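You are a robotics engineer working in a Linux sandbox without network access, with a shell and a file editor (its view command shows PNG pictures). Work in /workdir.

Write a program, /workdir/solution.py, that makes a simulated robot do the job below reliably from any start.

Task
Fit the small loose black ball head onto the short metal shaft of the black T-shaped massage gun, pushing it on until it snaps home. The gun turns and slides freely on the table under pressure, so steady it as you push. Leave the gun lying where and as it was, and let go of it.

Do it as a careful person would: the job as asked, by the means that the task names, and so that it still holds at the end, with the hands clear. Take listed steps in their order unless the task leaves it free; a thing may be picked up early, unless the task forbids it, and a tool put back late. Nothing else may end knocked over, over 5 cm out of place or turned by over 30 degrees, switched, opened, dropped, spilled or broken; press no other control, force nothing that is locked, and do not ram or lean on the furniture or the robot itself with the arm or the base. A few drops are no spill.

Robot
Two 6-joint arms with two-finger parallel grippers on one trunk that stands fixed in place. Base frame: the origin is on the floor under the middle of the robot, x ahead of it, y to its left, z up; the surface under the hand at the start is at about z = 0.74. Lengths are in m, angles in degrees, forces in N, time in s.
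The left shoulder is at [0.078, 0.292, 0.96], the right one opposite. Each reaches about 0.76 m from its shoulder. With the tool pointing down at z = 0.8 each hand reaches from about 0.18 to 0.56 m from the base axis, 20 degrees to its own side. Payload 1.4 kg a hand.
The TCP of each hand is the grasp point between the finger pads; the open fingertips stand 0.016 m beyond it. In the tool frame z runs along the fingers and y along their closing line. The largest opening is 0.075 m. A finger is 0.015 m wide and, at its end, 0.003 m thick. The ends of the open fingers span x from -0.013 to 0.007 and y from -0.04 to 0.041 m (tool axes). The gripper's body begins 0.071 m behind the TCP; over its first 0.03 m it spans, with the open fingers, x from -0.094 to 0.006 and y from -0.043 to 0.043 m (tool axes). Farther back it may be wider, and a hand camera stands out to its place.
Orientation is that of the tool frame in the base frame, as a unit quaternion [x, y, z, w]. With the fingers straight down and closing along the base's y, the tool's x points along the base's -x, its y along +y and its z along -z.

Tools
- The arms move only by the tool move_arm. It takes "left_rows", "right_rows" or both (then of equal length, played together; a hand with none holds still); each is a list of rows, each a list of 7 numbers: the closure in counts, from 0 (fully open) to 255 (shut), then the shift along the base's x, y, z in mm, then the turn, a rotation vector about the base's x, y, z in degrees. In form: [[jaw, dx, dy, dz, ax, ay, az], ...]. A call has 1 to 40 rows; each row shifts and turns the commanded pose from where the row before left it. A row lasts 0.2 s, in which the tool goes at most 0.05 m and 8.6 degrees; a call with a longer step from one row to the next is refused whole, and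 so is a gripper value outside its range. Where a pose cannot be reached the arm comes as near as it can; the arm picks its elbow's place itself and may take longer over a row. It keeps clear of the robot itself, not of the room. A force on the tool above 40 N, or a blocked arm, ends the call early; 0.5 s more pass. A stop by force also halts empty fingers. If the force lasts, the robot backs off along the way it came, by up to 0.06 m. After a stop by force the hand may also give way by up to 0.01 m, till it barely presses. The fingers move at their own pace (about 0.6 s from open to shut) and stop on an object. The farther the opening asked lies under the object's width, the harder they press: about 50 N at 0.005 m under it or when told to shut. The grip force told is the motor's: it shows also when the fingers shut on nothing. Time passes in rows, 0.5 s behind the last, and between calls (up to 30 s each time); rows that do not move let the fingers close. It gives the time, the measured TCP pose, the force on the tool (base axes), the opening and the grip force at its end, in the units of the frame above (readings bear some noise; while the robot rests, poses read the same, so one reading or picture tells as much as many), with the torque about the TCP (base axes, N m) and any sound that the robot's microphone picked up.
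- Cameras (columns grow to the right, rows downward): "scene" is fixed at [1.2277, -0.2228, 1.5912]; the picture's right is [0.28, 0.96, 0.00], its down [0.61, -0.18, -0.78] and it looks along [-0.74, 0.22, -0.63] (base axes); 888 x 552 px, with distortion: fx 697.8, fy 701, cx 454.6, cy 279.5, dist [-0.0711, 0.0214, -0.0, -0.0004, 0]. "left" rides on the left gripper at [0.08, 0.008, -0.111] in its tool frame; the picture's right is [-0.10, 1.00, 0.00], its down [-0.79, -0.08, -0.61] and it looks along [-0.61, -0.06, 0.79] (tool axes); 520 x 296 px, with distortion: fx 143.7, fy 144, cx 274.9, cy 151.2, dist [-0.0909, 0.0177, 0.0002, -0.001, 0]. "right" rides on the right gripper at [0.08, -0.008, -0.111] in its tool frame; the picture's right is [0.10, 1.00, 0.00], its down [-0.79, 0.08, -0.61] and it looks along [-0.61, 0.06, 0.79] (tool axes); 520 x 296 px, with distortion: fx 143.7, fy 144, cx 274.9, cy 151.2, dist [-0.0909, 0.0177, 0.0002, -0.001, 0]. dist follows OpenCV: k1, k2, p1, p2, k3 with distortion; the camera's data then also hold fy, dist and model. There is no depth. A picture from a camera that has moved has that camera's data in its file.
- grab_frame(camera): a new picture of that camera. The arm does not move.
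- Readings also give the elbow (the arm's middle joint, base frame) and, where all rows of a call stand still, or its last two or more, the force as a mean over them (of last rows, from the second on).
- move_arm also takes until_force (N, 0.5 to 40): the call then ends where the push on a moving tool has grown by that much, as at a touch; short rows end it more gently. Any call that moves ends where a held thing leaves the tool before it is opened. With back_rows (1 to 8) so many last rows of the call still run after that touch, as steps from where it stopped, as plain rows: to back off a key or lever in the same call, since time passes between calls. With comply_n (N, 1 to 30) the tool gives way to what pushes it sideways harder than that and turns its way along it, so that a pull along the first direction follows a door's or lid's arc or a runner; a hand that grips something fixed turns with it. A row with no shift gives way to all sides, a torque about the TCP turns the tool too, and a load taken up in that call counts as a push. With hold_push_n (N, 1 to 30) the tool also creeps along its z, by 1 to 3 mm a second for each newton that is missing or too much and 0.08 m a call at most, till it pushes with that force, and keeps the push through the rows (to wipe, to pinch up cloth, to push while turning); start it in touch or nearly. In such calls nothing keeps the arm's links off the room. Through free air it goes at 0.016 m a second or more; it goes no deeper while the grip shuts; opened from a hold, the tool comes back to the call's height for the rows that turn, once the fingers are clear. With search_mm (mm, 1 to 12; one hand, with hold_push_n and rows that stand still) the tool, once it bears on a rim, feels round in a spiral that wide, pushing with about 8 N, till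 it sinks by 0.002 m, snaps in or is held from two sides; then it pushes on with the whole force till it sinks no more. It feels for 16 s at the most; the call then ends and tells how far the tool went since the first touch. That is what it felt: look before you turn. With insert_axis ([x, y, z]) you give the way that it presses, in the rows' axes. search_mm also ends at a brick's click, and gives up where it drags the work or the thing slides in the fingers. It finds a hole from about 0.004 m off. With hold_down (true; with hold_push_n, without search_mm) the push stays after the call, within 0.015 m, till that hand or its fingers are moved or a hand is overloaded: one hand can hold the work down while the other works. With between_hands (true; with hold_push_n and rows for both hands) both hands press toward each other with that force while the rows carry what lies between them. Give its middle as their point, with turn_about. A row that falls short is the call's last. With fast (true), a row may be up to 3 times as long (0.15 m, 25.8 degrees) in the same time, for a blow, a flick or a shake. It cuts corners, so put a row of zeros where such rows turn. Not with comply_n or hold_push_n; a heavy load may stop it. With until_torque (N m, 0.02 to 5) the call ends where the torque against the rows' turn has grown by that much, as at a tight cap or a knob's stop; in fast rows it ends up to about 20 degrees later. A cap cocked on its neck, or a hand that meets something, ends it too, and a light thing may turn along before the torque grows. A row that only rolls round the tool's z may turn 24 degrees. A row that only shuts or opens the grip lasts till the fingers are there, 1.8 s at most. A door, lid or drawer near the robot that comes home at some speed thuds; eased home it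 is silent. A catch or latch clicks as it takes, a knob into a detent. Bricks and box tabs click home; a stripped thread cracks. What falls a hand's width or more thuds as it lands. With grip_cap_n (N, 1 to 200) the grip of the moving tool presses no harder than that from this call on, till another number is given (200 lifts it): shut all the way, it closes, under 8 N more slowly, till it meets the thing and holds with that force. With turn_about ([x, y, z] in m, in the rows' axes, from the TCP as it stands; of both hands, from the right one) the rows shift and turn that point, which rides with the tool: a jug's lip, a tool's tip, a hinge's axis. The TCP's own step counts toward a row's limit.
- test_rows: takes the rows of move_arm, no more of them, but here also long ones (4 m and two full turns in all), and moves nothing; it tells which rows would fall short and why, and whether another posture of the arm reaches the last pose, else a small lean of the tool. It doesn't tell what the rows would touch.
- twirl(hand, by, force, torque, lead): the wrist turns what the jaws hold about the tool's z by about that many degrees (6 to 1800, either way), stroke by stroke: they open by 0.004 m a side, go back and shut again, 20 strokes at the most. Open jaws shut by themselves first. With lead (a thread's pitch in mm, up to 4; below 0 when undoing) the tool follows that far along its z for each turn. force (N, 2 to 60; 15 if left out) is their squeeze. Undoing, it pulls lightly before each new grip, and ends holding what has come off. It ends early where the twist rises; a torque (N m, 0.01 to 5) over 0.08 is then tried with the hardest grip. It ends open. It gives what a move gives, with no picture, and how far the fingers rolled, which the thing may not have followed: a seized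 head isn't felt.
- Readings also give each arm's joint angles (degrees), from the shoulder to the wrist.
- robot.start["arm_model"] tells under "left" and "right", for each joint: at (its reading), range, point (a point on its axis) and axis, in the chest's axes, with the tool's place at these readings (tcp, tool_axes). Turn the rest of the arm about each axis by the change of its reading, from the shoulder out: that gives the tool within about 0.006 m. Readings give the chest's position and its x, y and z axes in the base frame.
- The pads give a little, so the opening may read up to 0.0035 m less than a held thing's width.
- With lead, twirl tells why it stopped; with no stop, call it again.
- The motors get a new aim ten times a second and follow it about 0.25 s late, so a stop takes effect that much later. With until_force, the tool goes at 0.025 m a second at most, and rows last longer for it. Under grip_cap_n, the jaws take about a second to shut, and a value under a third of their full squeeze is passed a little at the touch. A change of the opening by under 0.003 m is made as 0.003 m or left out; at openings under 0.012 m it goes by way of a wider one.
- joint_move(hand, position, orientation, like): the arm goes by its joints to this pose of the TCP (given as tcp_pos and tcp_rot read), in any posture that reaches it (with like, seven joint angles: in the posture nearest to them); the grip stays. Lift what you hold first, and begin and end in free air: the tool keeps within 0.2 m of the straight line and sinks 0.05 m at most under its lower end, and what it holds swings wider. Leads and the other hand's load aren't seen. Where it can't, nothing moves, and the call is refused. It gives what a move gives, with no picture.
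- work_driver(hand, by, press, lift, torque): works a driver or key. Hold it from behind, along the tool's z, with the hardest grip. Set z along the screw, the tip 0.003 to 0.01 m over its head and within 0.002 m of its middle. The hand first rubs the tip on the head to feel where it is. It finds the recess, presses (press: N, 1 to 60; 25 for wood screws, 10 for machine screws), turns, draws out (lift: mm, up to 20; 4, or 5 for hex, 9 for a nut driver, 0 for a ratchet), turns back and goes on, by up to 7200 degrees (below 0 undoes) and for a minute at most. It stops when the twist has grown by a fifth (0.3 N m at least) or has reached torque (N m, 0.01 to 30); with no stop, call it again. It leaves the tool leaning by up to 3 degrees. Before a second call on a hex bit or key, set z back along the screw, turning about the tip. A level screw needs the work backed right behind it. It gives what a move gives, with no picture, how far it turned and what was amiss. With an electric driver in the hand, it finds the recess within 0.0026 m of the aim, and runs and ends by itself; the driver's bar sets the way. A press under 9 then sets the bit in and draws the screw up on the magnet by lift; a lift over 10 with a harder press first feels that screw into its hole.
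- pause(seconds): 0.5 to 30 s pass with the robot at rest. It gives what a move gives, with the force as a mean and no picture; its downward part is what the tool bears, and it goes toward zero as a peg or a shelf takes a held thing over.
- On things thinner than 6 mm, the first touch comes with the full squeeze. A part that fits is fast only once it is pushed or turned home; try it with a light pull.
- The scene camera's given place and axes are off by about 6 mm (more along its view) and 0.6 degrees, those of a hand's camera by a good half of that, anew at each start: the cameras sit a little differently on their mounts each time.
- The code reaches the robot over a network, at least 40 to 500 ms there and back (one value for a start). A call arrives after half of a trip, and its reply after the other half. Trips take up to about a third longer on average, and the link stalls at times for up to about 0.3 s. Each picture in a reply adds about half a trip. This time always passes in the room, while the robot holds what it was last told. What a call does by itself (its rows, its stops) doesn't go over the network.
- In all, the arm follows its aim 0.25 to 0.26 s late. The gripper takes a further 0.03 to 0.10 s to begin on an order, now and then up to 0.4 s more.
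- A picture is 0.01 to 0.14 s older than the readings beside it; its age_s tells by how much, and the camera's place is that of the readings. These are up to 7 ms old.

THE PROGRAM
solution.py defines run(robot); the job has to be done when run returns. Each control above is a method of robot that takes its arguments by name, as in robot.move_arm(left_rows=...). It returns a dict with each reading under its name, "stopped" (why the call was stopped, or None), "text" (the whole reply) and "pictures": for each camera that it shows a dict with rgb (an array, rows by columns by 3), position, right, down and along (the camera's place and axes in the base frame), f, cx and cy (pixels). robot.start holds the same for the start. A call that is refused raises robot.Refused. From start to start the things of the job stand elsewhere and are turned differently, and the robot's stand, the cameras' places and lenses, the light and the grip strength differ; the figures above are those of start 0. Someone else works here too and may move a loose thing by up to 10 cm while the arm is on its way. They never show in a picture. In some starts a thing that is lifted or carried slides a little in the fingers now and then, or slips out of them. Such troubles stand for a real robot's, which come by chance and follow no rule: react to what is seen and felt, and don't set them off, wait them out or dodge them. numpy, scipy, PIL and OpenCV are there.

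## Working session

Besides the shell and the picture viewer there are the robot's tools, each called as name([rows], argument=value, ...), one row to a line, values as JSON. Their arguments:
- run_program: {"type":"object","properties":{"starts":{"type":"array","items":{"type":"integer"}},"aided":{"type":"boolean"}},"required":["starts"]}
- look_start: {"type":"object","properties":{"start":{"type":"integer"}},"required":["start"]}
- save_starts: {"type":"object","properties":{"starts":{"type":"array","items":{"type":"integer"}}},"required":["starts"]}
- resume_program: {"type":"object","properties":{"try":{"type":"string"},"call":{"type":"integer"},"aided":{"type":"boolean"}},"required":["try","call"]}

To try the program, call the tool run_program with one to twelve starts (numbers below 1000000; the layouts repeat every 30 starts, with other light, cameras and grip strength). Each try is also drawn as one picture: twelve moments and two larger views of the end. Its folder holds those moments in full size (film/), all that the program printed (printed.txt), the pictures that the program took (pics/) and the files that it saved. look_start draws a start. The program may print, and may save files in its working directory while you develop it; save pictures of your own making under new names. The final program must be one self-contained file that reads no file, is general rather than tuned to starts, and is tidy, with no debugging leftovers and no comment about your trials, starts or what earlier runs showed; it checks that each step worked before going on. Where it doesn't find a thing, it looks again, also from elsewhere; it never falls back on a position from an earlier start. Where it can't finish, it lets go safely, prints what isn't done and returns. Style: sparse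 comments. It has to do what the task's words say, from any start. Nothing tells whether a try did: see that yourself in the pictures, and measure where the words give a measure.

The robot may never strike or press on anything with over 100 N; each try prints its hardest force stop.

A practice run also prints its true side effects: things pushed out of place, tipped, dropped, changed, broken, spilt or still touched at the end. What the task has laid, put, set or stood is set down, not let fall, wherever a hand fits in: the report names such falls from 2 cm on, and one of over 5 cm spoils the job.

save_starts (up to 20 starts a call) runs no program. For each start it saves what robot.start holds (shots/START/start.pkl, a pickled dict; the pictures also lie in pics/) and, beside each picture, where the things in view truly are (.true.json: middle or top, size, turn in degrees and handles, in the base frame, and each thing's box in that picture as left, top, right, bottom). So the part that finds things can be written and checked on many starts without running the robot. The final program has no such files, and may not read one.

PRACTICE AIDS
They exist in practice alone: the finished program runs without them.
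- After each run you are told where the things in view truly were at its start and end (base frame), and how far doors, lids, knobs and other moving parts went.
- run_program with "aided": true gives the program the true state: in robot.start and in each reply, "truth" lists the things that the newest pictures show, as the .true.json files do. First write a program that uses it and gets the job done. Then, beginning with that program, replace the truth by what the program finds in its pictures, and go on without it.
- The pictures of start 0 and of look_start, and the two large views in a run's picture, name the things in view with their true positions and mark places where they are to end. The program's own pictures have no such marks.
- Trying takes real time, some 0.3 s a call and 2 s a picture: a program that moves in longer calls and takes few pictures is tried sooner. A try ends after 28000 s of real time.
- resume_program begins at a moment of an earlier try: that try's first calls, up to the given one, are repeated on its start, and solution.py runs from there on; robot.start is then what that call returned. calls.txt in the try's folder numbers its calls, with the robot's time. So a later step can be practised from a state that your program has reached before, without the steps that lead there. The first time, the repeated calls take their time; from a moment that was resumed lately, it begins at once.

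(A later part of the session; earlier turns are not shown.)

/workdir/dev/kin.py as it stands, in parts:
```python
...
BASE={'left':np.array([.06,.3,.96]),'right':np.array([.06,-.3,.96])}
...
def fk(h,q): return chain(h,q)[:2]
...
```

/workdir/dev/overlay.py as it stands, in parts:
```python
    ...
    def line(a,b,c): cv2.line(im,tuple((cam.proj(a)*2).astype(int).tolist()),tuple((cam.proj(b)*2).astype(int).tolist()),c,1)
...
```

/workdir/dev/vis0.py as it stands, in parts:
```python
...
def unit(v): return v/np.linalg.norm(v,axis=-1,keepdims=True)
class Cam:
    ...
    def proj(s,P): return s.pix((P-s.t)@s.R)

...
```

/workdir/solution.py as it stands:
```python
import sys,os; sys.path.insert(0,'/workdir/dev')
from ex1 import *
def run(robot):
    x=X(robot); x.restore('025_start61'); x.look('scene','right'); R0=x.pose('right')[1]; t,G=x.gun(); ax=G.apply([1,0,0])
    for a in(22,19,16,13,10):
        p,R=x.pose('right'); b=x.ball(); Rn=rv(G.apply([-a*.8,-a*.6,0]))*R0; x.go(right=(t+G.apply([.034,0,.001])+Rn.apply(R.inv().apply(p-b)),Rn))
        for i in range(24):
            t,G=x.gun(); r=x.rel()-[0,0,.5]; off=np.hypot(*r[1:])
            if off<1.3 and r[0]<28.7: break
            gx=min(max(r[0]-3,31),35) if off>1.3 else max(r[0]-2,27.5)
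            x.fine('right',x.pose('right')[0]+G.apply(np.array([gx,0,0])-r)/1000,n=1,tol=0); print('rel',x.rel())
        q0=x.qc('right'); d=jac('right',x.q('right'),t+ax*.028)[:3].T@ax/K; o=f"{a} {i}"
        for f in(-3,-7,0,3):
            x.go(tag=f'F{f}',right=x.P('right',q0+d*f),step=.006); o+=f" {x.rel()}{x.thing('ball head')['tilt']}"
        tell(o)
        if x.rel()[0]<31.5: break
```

View /workdir/dev/v.png

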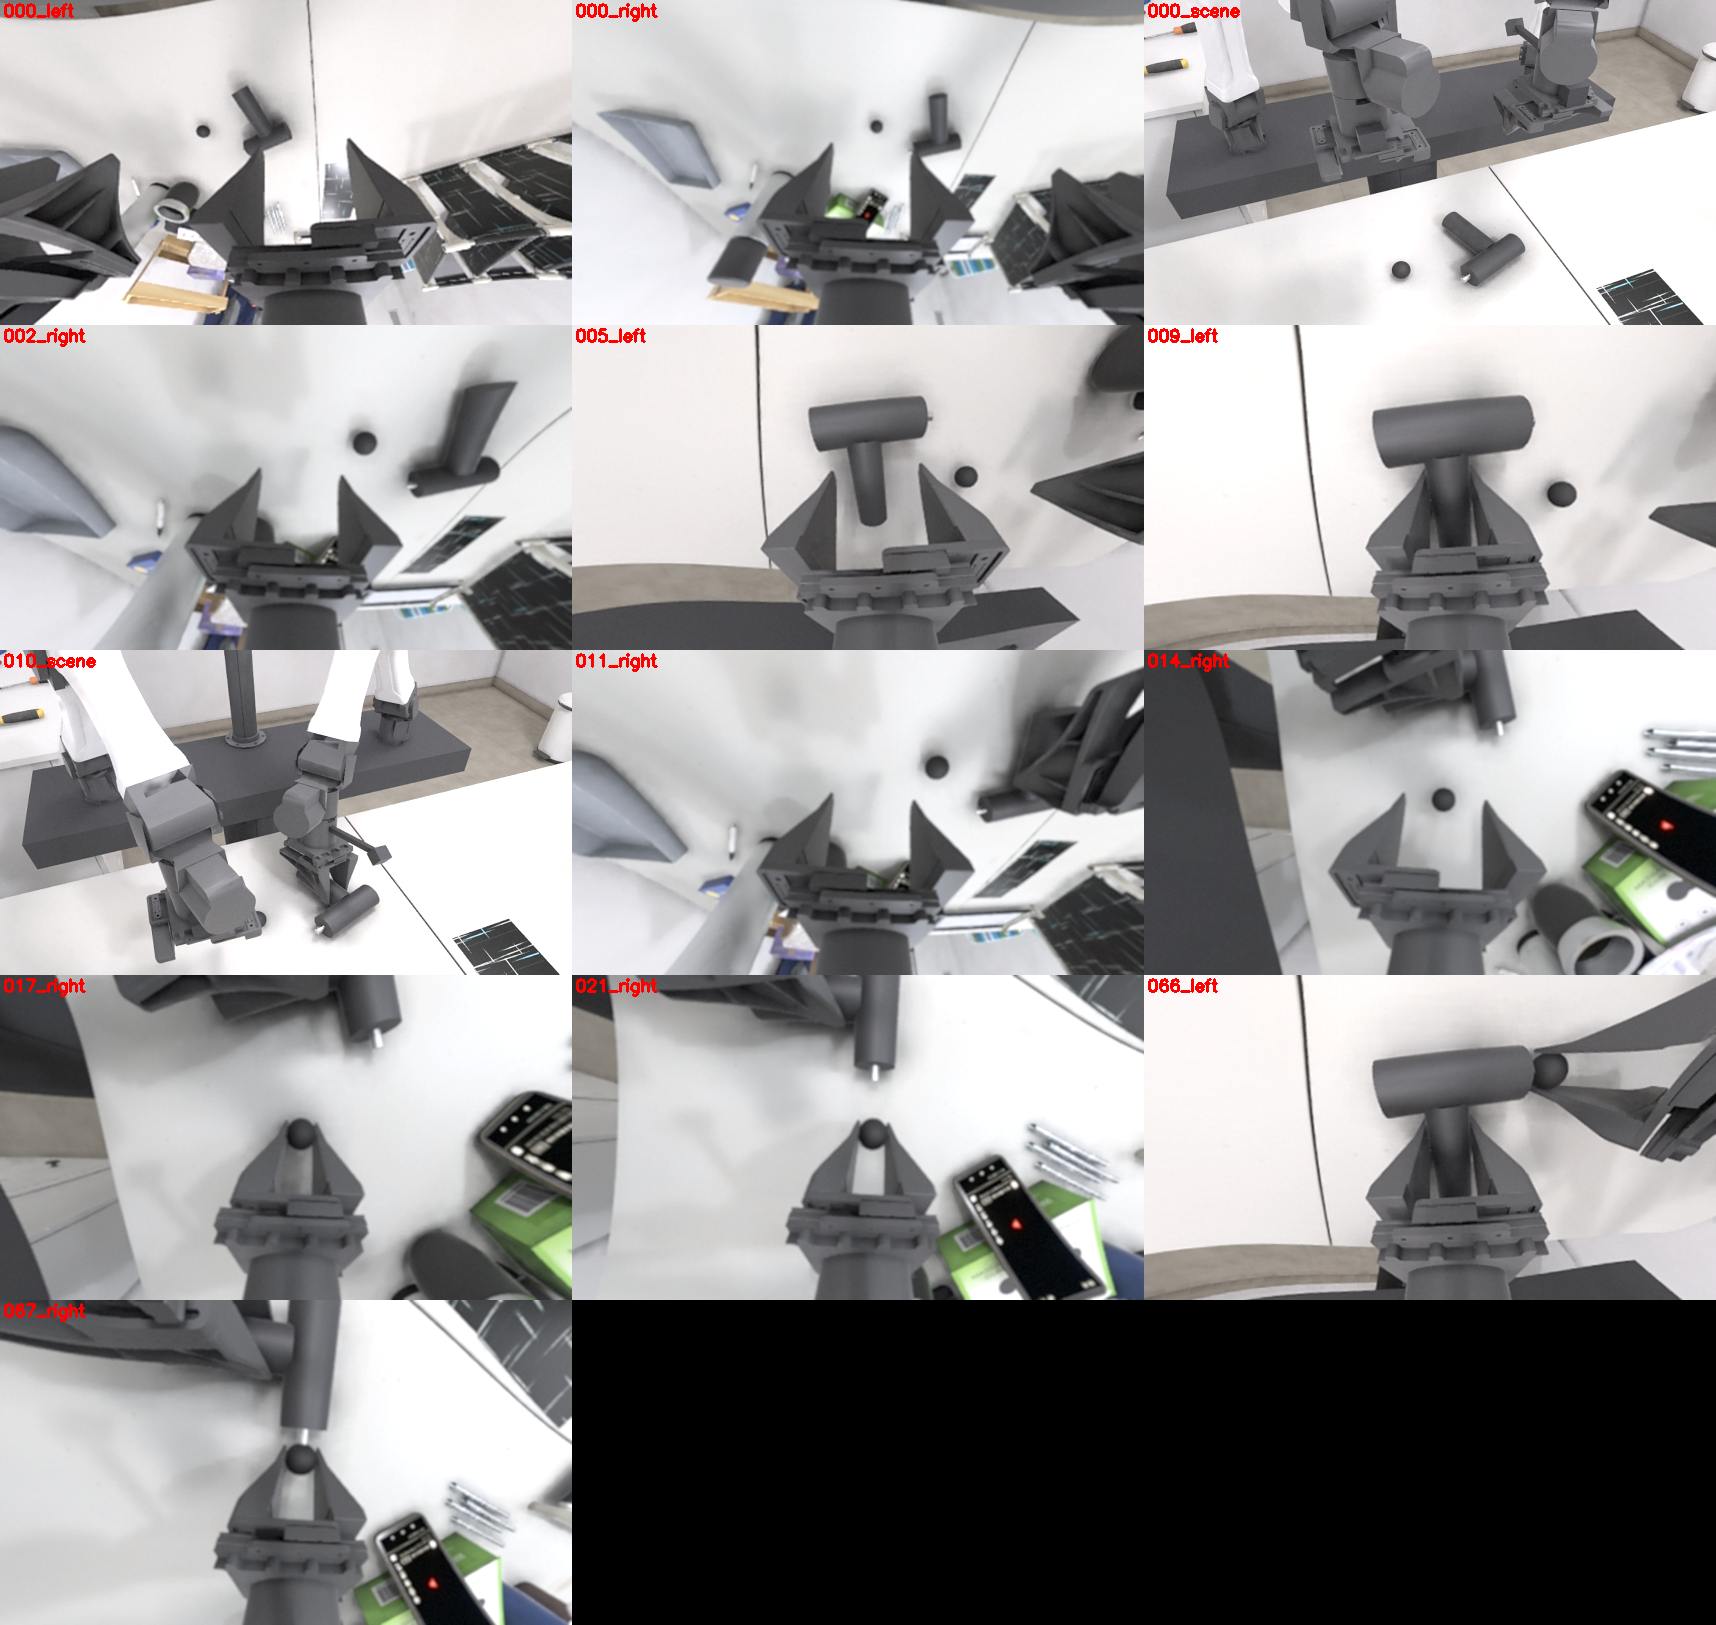

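```bash
cd /workdir
python3 - <<'E'
import pickle,json,numpy as np,cv2
ims=[]
for s in range(30):
    d=pickle.load(open(f'shots/{s}/start.pkl','rb'))
    T=json.load(open(f'shots/{s}/pics/000_scene.true.json'))['things']
    b=[x for x in T if x['name']=='ball head'][0]; g=[x for x in T if x['name']=='massage gun'][0]
    print(s,g['centre'][:2],g['yaw'],b['centre'][:2],b['yaw'],np.round(d['left_tcp_pos'],2),np.round(d['right_tcp_pos'],2),np.round(d['chest position'],3), np.round(d['pictures']['scene']['position'],2))
    if s in(0,1,2,3):
        for c in('left','right'):
            ims.append(cv2.resize(d['pictures'][c]['rgb'][110:240,170:370,::-1],None,fx=2.2,fy=2.2,interpolation=cv2.INTER_CUBIC))
print(d['pictures']['left'].keys())
cv2.imwrite('dev/v.png',np.vstack([np.hstack(ims[0::2]),np.hstack(ims[1::2])]))
E
grep -B1 '^rel' runs/025_start61/log.txt | grep -v '^--' | cut -c1-110 | head -40
```

```text
0 [0.517, 0.164] 27.0 [0.47, -0.11] -90.0 [0.28 0.18 1.01] [ 0.33 -0.06  0.94] [-0.    0.    0.96] [ 1.23 -0.22  1.59]
1 [0.363, 0.012] -71.0 [0.37, -0.11] -90.0 [0.39 0.19 0.94] [ 0.35 -0.17  0.94] [0.   0.   0.96] [ 0.77 -0.15  1.35]
2 [0.345, 0.221] 11.0 [0.37, -0.01] -90.0 [0.33 0.32 0.94] [0.27 0.02 0.94] [-0.   -0.    0.96] [0.67 0.02 1.5 ]
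3 [0.487, 0.027] -95.0 [0.42, -0.11] -90.0 [0.37 0.14 0.94] [ 0.3  -0.14  1.01] [0.   0.   0.96] [0.96 0.1  1.25]
4 [0.385, 0.173] -149.0 [0.37, -0.06] -90.0 [0.33 0.22 0.98] [ 0.27 -0.03  0.94] [0.   0.   0.96] [ 1.22 -0.01  1.47]
5 [0.403, 0.117] 59.0 [0.42, -0.11] -90.0 [0.35 0.18 0.94] [ 0.33 -0.08  0.94] [ 0.   -0.    0.96] [ 1.15 -0.23  1.47]
6 [0.405, 0.123] -107.0 [0.47, -0.06] -90.0 [0.32 0.23 1.02] [ 0.33 -0.07  0.94] [-0.    0.    0.96] [0.77 0.33 1.37]
7 [0.358, 0.146] 167.0 [0.42, -0.06] -90.0 [0.31 0.24 1.02] [ 0.32 -0.1   0.98] [-0.   -0.    0.96] [0.79 0.34 1.28]
8 [0.57, 0.1] -109.0 [0.42, -0.06] -90.0 [0.35 0.17 0.94] [ 0.27 -0.06  0.97] [ 0.   -0.    0.96] [0.99 0.26 1.32]
9 [0.475, 0.121] -110.0 [0.42, -0.06] -90.0 [0.33 0.22 0.99] [ 0.32 -0.09  0.94] [-0.   -0.    0.96] [0.14 0.6  1.33]
10 [0.412, 0.183] 13.0 [0.37, -0.06] -90.0 [0.3  0.26 1.02] [ 0.27 -0.05  0.97] [-0.   -0.    0.96] [ 0.82 -0.05  1.42]
11 [0.468, 0.181] 66.0 [0.42, -0.06] -90.0 [0.33 0.22 0.98] [ 0.32 -0.09  0.94] [-0.   -0.    0.96] [ 0.89 -0.2   1.35]
12 [0.391, 0.183] 178.0 [0.42, -0.06] -90.0 [0.33 0.22 0.94] [ 0.33 -0.07  0.94] [-0.    0.    0.96] [ 1.2  -0.02  1.44]
13 [0.343, 0.124] -116.0 [0.37, -0.11] -90.0 [0.3  0.15 0.97] [ 0.32 -0.07  0.94] [ 0.   -0.    0.96] [ 0.77 -0.03  1.41]
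14 [0.369, 0.115] -62.0 [0.42, -0.06] -90.0 [0.31 0.24 0.99] [ 0.27 -0.04  0.97] [-0.   -0.    0.96] [ 0.49 -0.43  1.35]
15 [0.331, 0.058] -55.0 [0.37, -0.06] -90.0 [0.35 0.18 0.94] [ 0.27 -0.06  0.99] [-0.   -0.    0.96] [0.   0.57 1.25]
16 [0.4, 0.205] 122.0 [0.37, -0.06] -90.0 [0.32 0.23 0.94] [ 0.27 -0.04  0.94] [-0.    0.    0.96] [ 0.84 -0.08  1.41]
17 [0.399, 0.15] 2.0 [0.47, -0.06] -90.0 [0.32 0.22 0.97] [ 0.27 -0.03  0.97] [0.   0.   0.96] [0.78 0.12 1.41]
18 [0.547, 0.091] 128.0 [0.47, -0.06] -90.0 [0.34 0.19 0.94] [ 0.32 -0.09  0.96] [ 0.   -0.    0.96] [1.22 0.46 1.49]
19 [0.443, 0.149] 139.0 [0.47, -0.06] -90.0 [0.32 0.23 0.97] [ 0.26 -0.09  0.99] [ 0.   -0.    0.96] [0.86 0.39 1.25]
20 [0.404, 0.072] 46.0 [0.47, -0.11] -90.0 [0.34 0.2  0.96] [ 0.36 -0.16  0.94] [-0.   -0.    0.96] [0.76 0.09 1.45]
21 [0.426, 0.162] -83.0 [0.42, -0.11] -90.0 [0.35 0.19 0.94] [ 0.26 -0.08  1.  ] [ 0.   -0.    0.96] [0.95 0.12 1.28]
22 [0.448, 0.161] -89.0 [0.42, -0.06] -90.0 [0.34 0.2  0.94] [ 0.32 -0.09  0.94] [-0.   -0.    0.96] [ 0.56 -0.53  1.25]
23 [0.342, 0.153] 135.0 [0.42, -0.06] -90.0 [0.32 0.22 0.94] [ 0.32 -0.08  0.94] [-0.    0.    0.96] [ 0.94 -0.23  1.65]
24 [0.464, 0.203] -7.0 [0.42, -0.06] -90.0 [0.33 0.3  0.94] [ 0.33 -0.07  0.94] [-0.   -0.    0.96] [0.95 0.31 1.3 ]
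25 [0.348, 0.03] 143.0 [0.42, -0.11] -90.0 [0.31 0.11 0.96] [ 0.36 -0.16  0.94] [0.   0.   0.96] [ 0.91 -0.24  1.69]
26 [0.496, 0.076] 10.0 [0.42, -0.11] -90.0 [0.29 0.17 0.99] [ 0.31 -0.13  1.01] [-0.   -0.    0.96] [0.97 0.13 1.27]
27 [0.591, 0.172] -85.0 [0.42, -0.01] -90.0 [0.31 0.25 0.96] [ 0.32 -0.08  0.94] [-0.    0.    0.96] [ 1.   -0.06  1.36]
28 [0.49, 0.068] -77.0 [0.42, -0.11] -90.0 [0.3  0.14 1.01] [ 0.26 -0.08  0.98] [-0.   -0.    0.96] [ 0.85 -0.37  1.26]
29 [0.508, 0.127] -18.0 [0.42, -0.06] -90.0 [0.33 0.21 0.94] [ 0.27 -0.05  0.97] [0.   0.   0.96] [ 0.93 -0.1   1.36]
dict_keys(['position', 'right', 'down', 'along', 'f', 'cx', 'cy', 'fy', 'dist', 'model', 'age_s', 'rgb'])
  28.0 fine r: p[438.2 -55.6 763.5] e[-1.4 -3.6 -2.2] r[-0.7  0.  -0.2] F[-0.6  0.2 -0.6] g28.0 
rel [38.6  2.1  0. ]
  28.8 fine r: p[436.5 -52.9 763.7] e[-0.4 -3.2 -1.9] r[-0.6 -0.  -0.4] F[ 1.4 -0.3 -1.3] g28.0 
rel [35.1  1.2  0. ]
  29.6 fine r: p[434.4 -51.  764. ] e[-0.5 -3.3 -1.4] r[-0.5 -0.  -0.2] F[-1.3 -0.1  0.6] g28.0 
rel [32.6 -0.   0. ]
  30.3 fine r: p[433.4 -49.5 764.3] e[-1.  -3.4 -1.2] r[-0.6  0.2 -0.4] F[-0.9 -0.5  0.6] g28.0 
rel [31.3 -0.6  0. ]
  31.2 fine r: p[433.1 -46.5 767.2] e[-1.4 -2.3  1.4] r[-0.2  0.5 -0.1] F[ 4.4  0.9 -1.5] g28.0 
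rel [27.2 -0.3  3. ]
  31.9 fine r: p[433.4 -47.2 766. ] e[-2.2 -0.8  2.5] r[ 0.1  0.9 -0.1] F[-1.3 -0.1  2.6] g28.0 
rel [28.5  0.3  2. ]
  32.7 fine r: p[433.5 -46.8 766.1] e[-2.1  1.   4.6] r[0.6 0.9 0.1] F[2.7 0.6 1.6] g28.0 
rel [28.5  0.3  2. ]
  33.5 fine r: p[433.6 -46.7 765.9] e[-2.3  2.4  6. ] r[1.1 1.  0.2] F[3.2 0.2 0.4] g28.0 
rel [28.1 -0.6  2. ]
  34.2 fine r: p[433.8 -47.1 765. ] e[-3.3  3.3  6.3] r[1.3 1.3 0.3] F[2.6 0.4 1.3] g28.0 
rel [28.5  0.3  2. ]
  35.0 fine r: p[434.2 -47.6 764.8] e[-2.9  4.2  8.1] r[1.9 1.  0.1] F[2.8 0.5 1.7] g28.0 
rel [28.5  0.3  2. ]
  35.8 fine r: p[434.3 -48.1 765.1] e[-4.   4.7  7.8] r[2.1 1.2 0.3] F[2.3 1.1 1.6] g28.0 
rel [28.5  0.3  2. ]
  36.5 fine r: p[434.5 -48.5 765. ] e[-4.9  5.3  7.3] r[2.5 1.4 0.3] F[1.6 0.7 1.7] g28.0 
rel [28.5  0.3  2. ]
  37.3 fine r: p[434.7 -48.8 764.6] e[-5.1  6.3  8. ] r[2.4 1.5 0.4] F[4.  0.8 2.6] g28.0 
rel [28.5  0.3  2. ]
  38.0 fine r: p[434.8 -48.9 764.5] e[-5.5  7.4  8.8] r[2.8 1.7 0.5] F[2.1 0.7 2.6] g28.0 
rel [28.5  0.3  2. ]
  38.8 fine r: p[434.9 -49.1 764.4] e[-5.6  8.6 10.3] r[3.2 1.5 0.7] F[2.7 1.8 2. ] g28.0 
rel [28.5  0.3  2. ]
  39.6 fine r: p[435.2 -49.3 764.5] e[-6.4  9.4  9.9] r[3.4 1.4 0.7] F[0.6 1.2 0.1] g28.0 
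rel [28.5  0.3  2. ]
  40.3 fine r: p[435.2 -49.4 764.1] e[-7.7 10.3  8.8] r[3.7 1.7 0.8] F[-0.6  2.4  2.1] g28.0 
rel [29.4  0.   2. ]
  41.1 fine r: p[435.2 -49.4 764.1] e[-8.2 10.7  9.7] r[3.5 1.8 0.9] F[2.4 0.9 1.5] g28.0 
rel [29.4  0.   2. ]
  41.9 fine r: p[435.2 -49.5 763.9] e[-9.3 10.8  9.3] r[3.7 1.9 0.9] F[0.7 2.3 2.7] g28.0 
rel [29.4  0.   1. ]
  42.6 fine r: p[435.3 -49.4 764. ] e[-10.1  11.1   8.4] r[3.7 2.3 1. ] F[0.9 2.3 1. ] g28.0 
rel [29.4  0.   1. ]
```

View /workdir/dev/v.png

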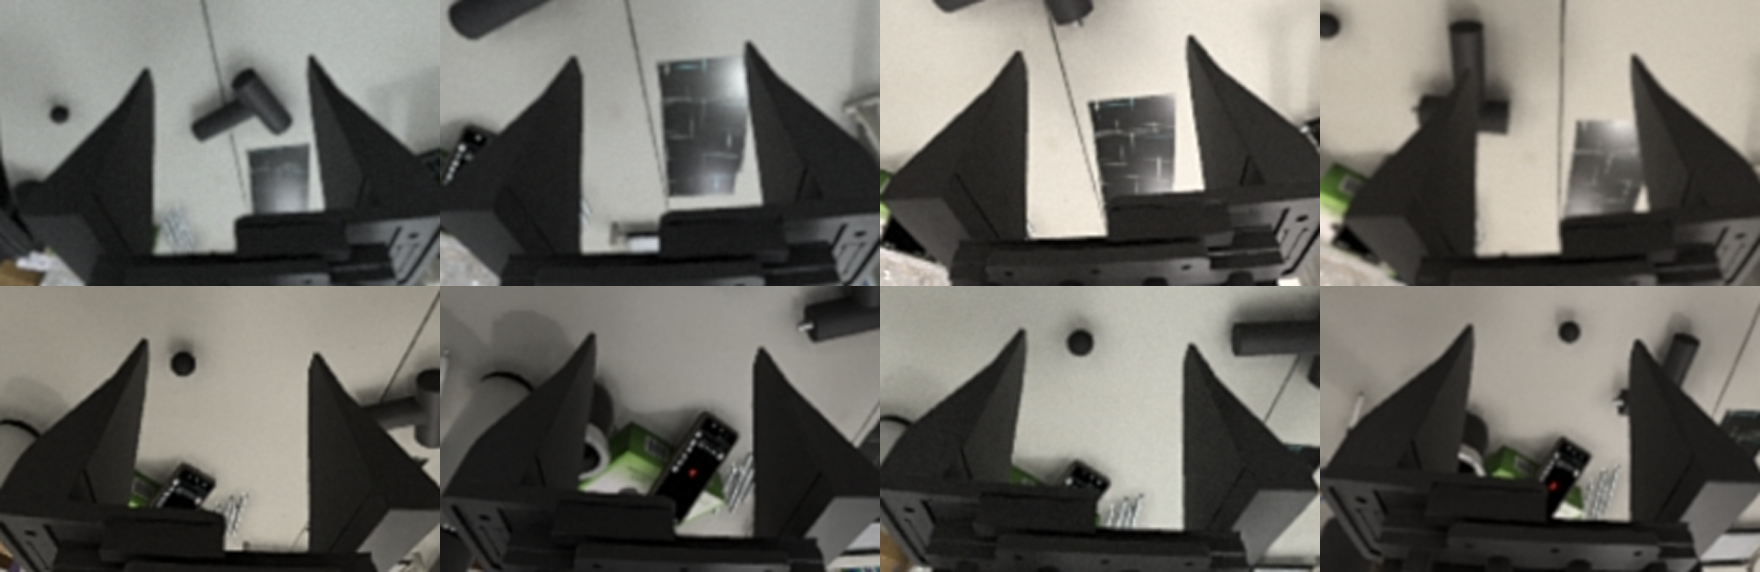

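```bash
cd /workdir; cat > dev/fing.py <<'E'
import sys; sys.path.insert(0,'dev')
from vis0 import *
import pickle
np.set_printoptions(precision=1,suppress=True,linewidth=200)
# rectify on the tool plane through the tips that faces the camera
O=np.array([0,0,.016]); v=unit(np.array([.08,0,-.111])-O); U=np.array([0,1.,0]); V=np.cross(U,v); V*=-np.sign(V[2])
a=np.arange(-75,75.01,.25)/1000; b=np.arange(-15,45.01,.25)/1000
P=O+a[None,:,None]*U+b[:,None,None]*V
ims=[];tips=[];T=[]
for s in range(30):
    d=pickle.load(open(f'shots/{s}/start.pkl','rb'))
    for h in('left','right'):
        c=Cam(d['pictures'][h]); p=np.array(d[h+'_tcp_pos']); R=Ro.from_quat(d[h+'_tcp_rot']).as_matrix()
        T.append((c.t-p)@R*1000*[1,1 if h=='left' else -1,1])
        uv=c.proj(P@R.T+p).astype(np.float32); im=cv2.remap(c.g,uv[...,0],uv[...,1],cv2.INTER_LINEAR)
        lo,hi=np.percentile(im,[15,85]); ims.append(np.clip((im-lo)/(hi-lo),0,1).astype(np.float32))
print(V,np.mean(T,0),np.std(T,0))
ref=np.median(ims,0)
for it in range(3):
    out=[];Ws=[]
    for im in ims:
        W=np.eye(2,3,dtype=np.float32)
        try:
            _,W=cv2.findTransformECC(ref,im,W,cv2.MOTION_TRANSLATION,(3,60,1e-5),None,15)
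            cc,W=cv2.findTransformECC(ref,im,W,cv2.MOTION_AFFINE,(3,60,1e-5),None,5)
        except cv2.error: continue
        if cc>.9: Ws.append(W); out.append(cv2.warpAffine(im,W,im.shape[::-1],flags=cv2.INTER_LINEAR|cv2.WARP_INVERSE_MAP,borderMode=cv2.BORDER_REPLICATE))
    Wm=np.median(Ws,0); ref=cv2.warpAffine(np.median(out,0),Wm,im.shape[::-1],borderMode=cv2.BORDER_REPLICATE)
c=np.array([[w[:,:2]@[300,60]+w[:,2]-[300,60]] for w in Ws])[:,0]/4
print(len(out),'shift sd mm',c.std(0),c.mean(0),'scale sd%',np.std([w[0,0] for w in Ws])*100,'rot sd deg',np.degrees(np.std([w[1,0] for w in Ws])))
cam=np.array([.08,0,-.111])
for bb in(-8,-7,-6,-5,-4,-3,-2,0,3,6,10,15,20,25,30,35):
    row=ref[int((bb+15)*4)]; e=a[1:][np.diff(row>.5)]*1000
    if len(e)>=4:
        y=(e[2]-e[1])/2000; Q=O+bb/1000*V; k=.0375/y; q=cam+(Q-cam)*k
        print(bb,e,'inner x,z',q[[0,2]]*1000,'outer y',(e[3]-e[0])/2*k)
    else: print(bb,e)
cv2.imwrite('dev/v.png',ref*255)
E
python3 dev/fing.py
```

```text
[-0.8  0.  -0.5] [  80.6    7.9 -111. ] [0.3 0.4 0.7]
26 shift sd mm [2.7 2.7] [0.5 0.1] scale sd% 3.7410684 rot sd deg 2.549684
-8 []
-7 []
-6 []
-5 [-40.2 -38.5]
-4 [-41.5 -37.5  39.8  42.5] inner x,z [ 5.6 14.4] outer y 40.77669902912621
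-3 [-42.  -37.2  39.   43.5] inner x,z [ 3.8 15.5] outer y 42.049180327868854
-2 [-42.8 -37.   38.8  44.2] inner x,z [ 2.5 15.8] outer y 43.06930693069307
0 [-44.2 -36.8  38.5  45.8] inner x,z [ 0.3 15.6] outer y 44.85049833887043
3 [-46.5 -36.5  38.   48.5] inner x,z [-3.1 15.2] outer y 47.81879194630873
6 [-48.5 -36.5  38.   51.5] inner x,z [-5.6 13.6] outer y 50.33557046979866
10 [-51.5 -36.8  38.2  55.2] inner x,z [-8.5 10.7] outer y 53.375
15 [-56.8 -37.2  38.8  61. ] inner x,z [-11.5   6.4] outer y 58.10032894736842
20 [-62.5 -37.5  39.   68. ] inner x,z [-15.    3.1] outer y 63.970588235294116
25 [-68.2 -37.8  39.5  75. ] inner x,z [-18.2  -0.6] outer y 69.53883495145631
30 [-38.2  40.2]
35 [-38.5  40.8][ WARN:0@29.178] global loadsave.cpp:1063 imwrite_ Unsupported depth image for selected encoder is fallbacked to CV_8U.
```

```bash
cd /workdir; cat runs/012_start17/solution.py | head -40; ls runs/012_start17; head -c 2500 runs/012_start17/printed.txt
```

```text
import sys; sys.path.insert(0,'/workdir/dev')
from xp import *
def run(robot):
    x=X(robot); h='right'
    x.go(right=(np.array([.47,-.17,.81]),rv([0,-15,0])*DOWN),tail=2,tag='move')
    x.say=lambda *a:None
    for j in range(5):
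        st=[.0015,.003,.003,.002,.002][j]; out=[]; q0=x.q(h)
        for d in [1]*9+[-1]*17+[1]*15+[-1]*7:
            qc=x.qc(h); qc[j]+=d*st; x.go(right=x.P(h,qc),tail=0)
            out.append(((x.qc(h)-q0)[j]*1000,*((x.q(h)-q0)*1000)))
        np.save(f'j{j}.npy',out)
calls.txt
film
film.png
j0.npy
j1.npy
j2.npy
j3.npy
j4.npy
log.pkl
pics
printed.txt
solution.py
   3.4 move r: p[ 465.4 -168.7  813.5] e[-4.6  1.3  3.5] r[ 0.   0.2 -0.1] F[-5.6 -1.1  0.7] g75.0 
```

```bash
cd /workdir; cat > dev/plot.py <<'E'
import cv2,numpy as np
def panel(series,w=420,h=300,title=''):
    im=np.full((h,w,3),255,np.uint8); X=np.concatenate([s[0] for s in series]); Y=np.concatenate([s[1] for s in series])
    x0,x1,y0,y1=X.min(),X.max()+1e-9,Y.min(),Y.max()+1e-9; cols=[(200,0,0),(0,0,220),(0,140,0),(160,0,160),(0,140,200),(90,90,90)]
    f=lambda x,y:(int(30+(x-x0)/(x1-x0)*(w-40)),int(h-20-(y-y0)/(y1-y0)*(h-45)))
    if y0<0<y1: cv2.line(im,f(x0,0),f(x1,0),(200,200,200),1)
    for k,s in enumerate(series):
        P=[f(a,b) for a,b in zip(s[0],s[1])]
        for i,p in enumerate(P):
            cv2.circle(im,p,2,cols[k%6],-1)
            if i and len(s)<3: cv2.line(im,P[i-1],p,cols[k%6],1,cv2.LINE_AA)
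    cv2.putText(im,f'{title} x {x0:.1f}..{x1:.1f} y {y0:.1f}..{y1:.1f}',(3,14),0,.45,(0,0,0),1); return im
E
python3 - <<'E'
import sys; sys.path.insert(0,'dev')
from plot import *
rows=[]
for r in('012_start17','012_start10'):
    rows.append(np.hstack([panel([(a[:,0],a[:,1+j])],340,300,f'j{j+1}') for j in range(5) for a in [np.load(f'runs/{r}/j{j}.npy')]]))
cv2.imwrite('dev/v.png',np.vstack(rows))
E
```

```text
(no output)
```

View /workdir/dev/v.png

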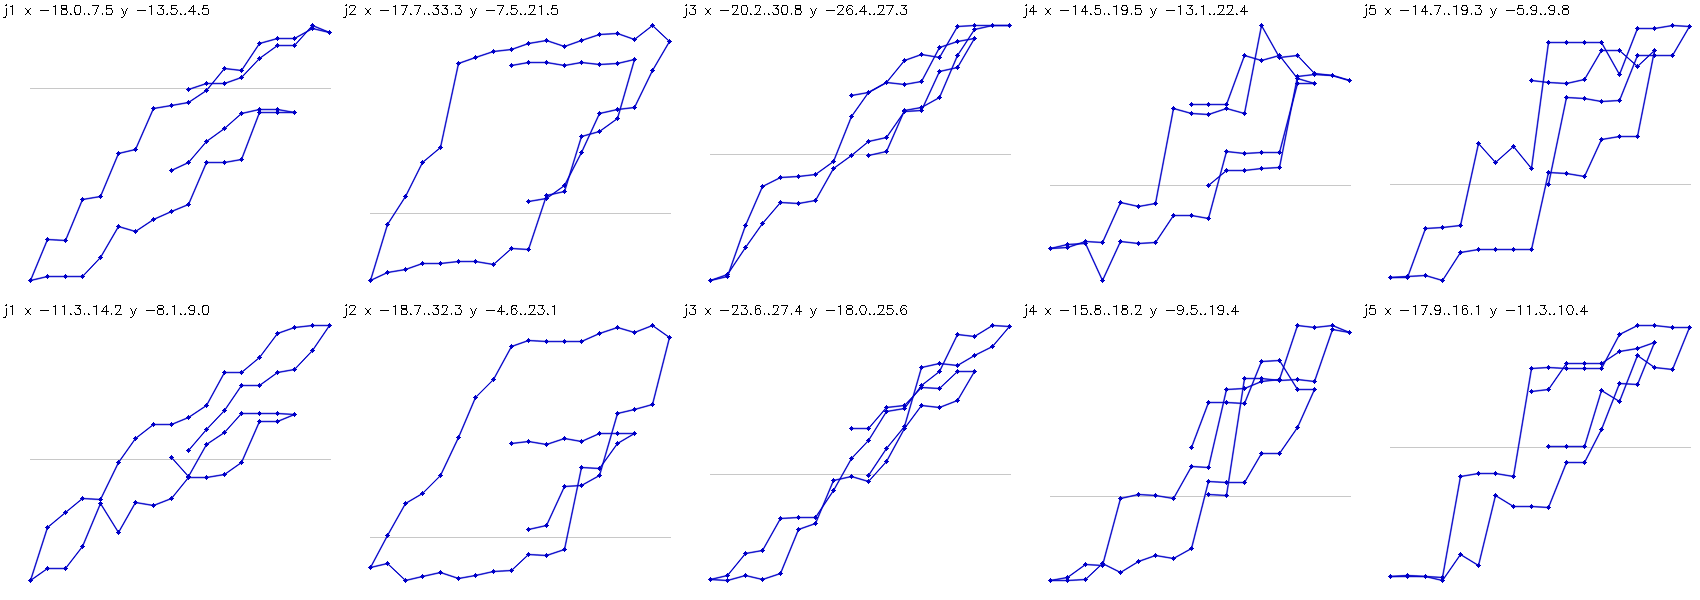

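```bash
cd /workdir; python3 - <<'E'
import sys; sys.path.insert(0,'dev')
import pickle,json,numpy as np,cv2
from kin import *
from vis0 import Cam
np.set_printoptions(precision=4,suppress=True)
err=[]
for s in range(30):
    d=pickle.load(open(f'shots/{s}/start.pkl','rb'))
    T=json.load(open(f'shots/{s}/pics/000_scene.true.json'))['things']
    for h in BASE:
        a=d[h+'_joint angles']; sg=-1 if h=='left' else 1
        q=np.radians([sg*a[0],a[1],a[3]-13.72,a[4],-sg*(a[5]-90),sg*a[6]]); err.append(fk(h,q)[0]-d[h+'_tcp_pos'])
    g=[x for x in T if x['name']=='massage gun'][0]; b=[x for x in T if x['name']=='ball head'][0]
    if g['size']!=[0.118,0.136,0.042] or b['centre'][2]!=.755: print(s,g,b)
print(np.abs(err).max(0)); print({k:v for k,v in d['pictures']['left'].items() if k!='rgb'})
ims=[]
for s in(0,18,22,9):
    d=pickle.load(open(f'shots/{s}/start.pkl','rb')); c=Cam(d['pictures']['scene']); im=np.clip(c.rgb[...,::-1]*1.7,0,255).astype(np.uint8).copy()
    X=(-.07,.13);Y=(-.39,.39);Z=(.83,.90)
    for x in X:
        for z in Z:
            cv2.polylines(im,[c.proj(np.array([[x,y,z] for y in np.linspace(*Y,20)])).astype(np.int32)],0,(0,0,255))
    for y in Y: cv2.polylines(im,[c.proj(np.array([[X[0],y,Z[0]],[X[1],y,Z[0]],[X[1],y,Z[1]],[X[0],y,Z[1]]])).astype(np.int32)],1,(0,0,255))
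    ims.append(im)
cv2.imwrite('dev/v.png',cv2.resize(np.vstack([np.hstack(ims[:2]),np.hstack(ims[2:])]),None,fx=.75,fy=.75,interpolation=cv2.INTER_AREA))
E
```

```text
[0.0008 0.0006 0.0007]
{'position': array([0.2529, 0.2182, 1.0489]), 'right': array([ 0.0976,  0.9952, -0.0097]), 'down': array([ 0.7881, -0.0713,  0.6114]), 'along': array([ 0.6078, -0.0673, -0.7913]), 'f': 143.7, 'cx': 274.9, 'cy': 151.2, 'fy': 144.0, 'dist': array([-0.0909,  0.0177,  0.0002, -0.001 ,  0.    ]), 'model': 'radial', 'age_s': 0.083}
```

View /workdir/dev/v.png

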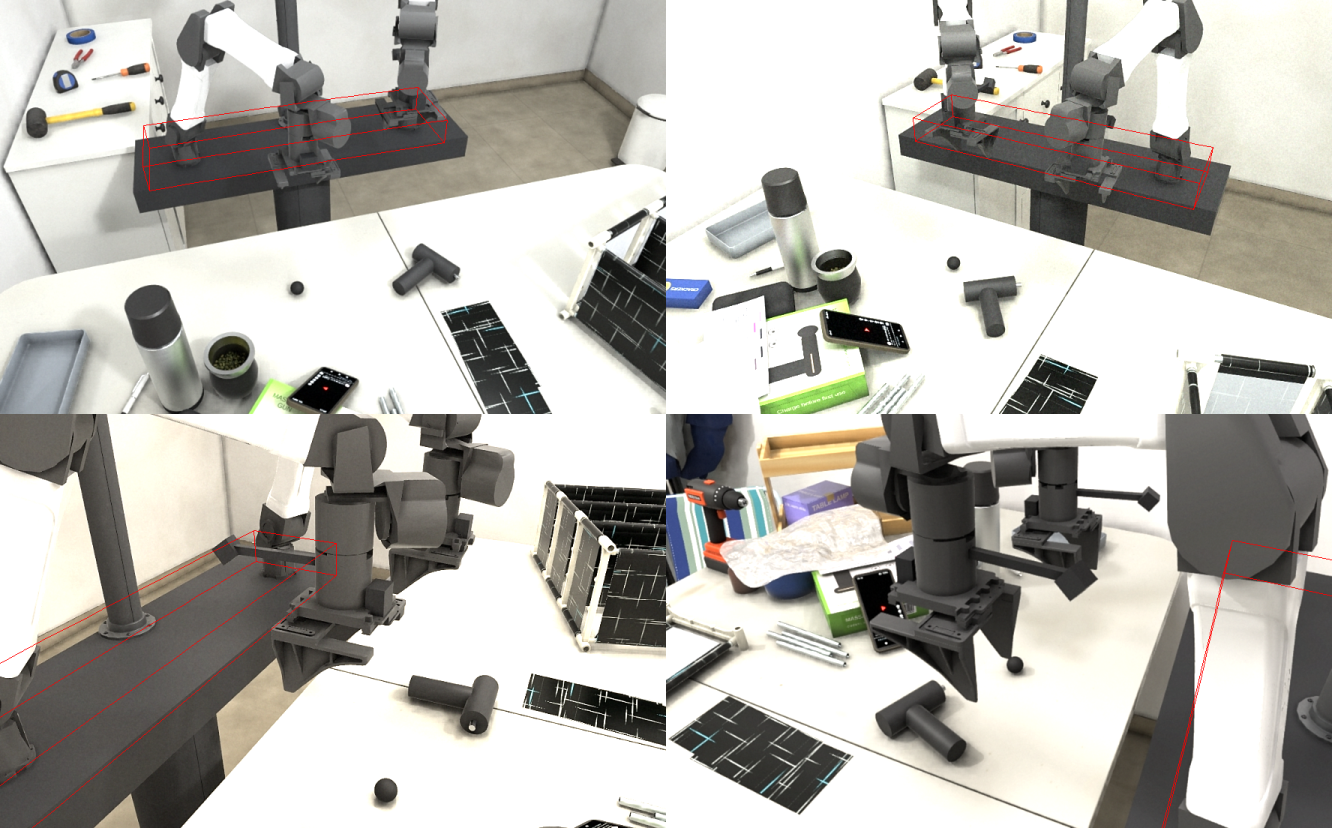

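```bash
cd /workdir; python3 - <<'E'
import sys; sys.path.insert(0,'dev')
import pickle,numpy as np
from vis0 import Cam
from scipy.optimize import least_squares
c={s:Cam(pickle.load(open(f'shots/{s}/start.pkl','rb'))['pictures']['scene']) for s in(0,18)}
for n,a,b in[('right front top',(179,245),(311,176)),('left front top',(623,181),(737,276)),('left front bottom',(621,209),(729,312))]:
    r=least_squares(lambda P:np.r_[c[0].proj(P)-a,c[18].proj(P)-b],[.1,0,.85]); print(n,r.x.round(3),r.fun.round(0))
E
```

```text
right front top [ 0.161 -0.415  0.873] [ 0.  2.  1. -3.]
left front top [0.154 0.442 0.863] [-0. -2. -1.  2.]
left front bottom [0.161 0.445 0.797] [-0. -1. -0.  1.]
```

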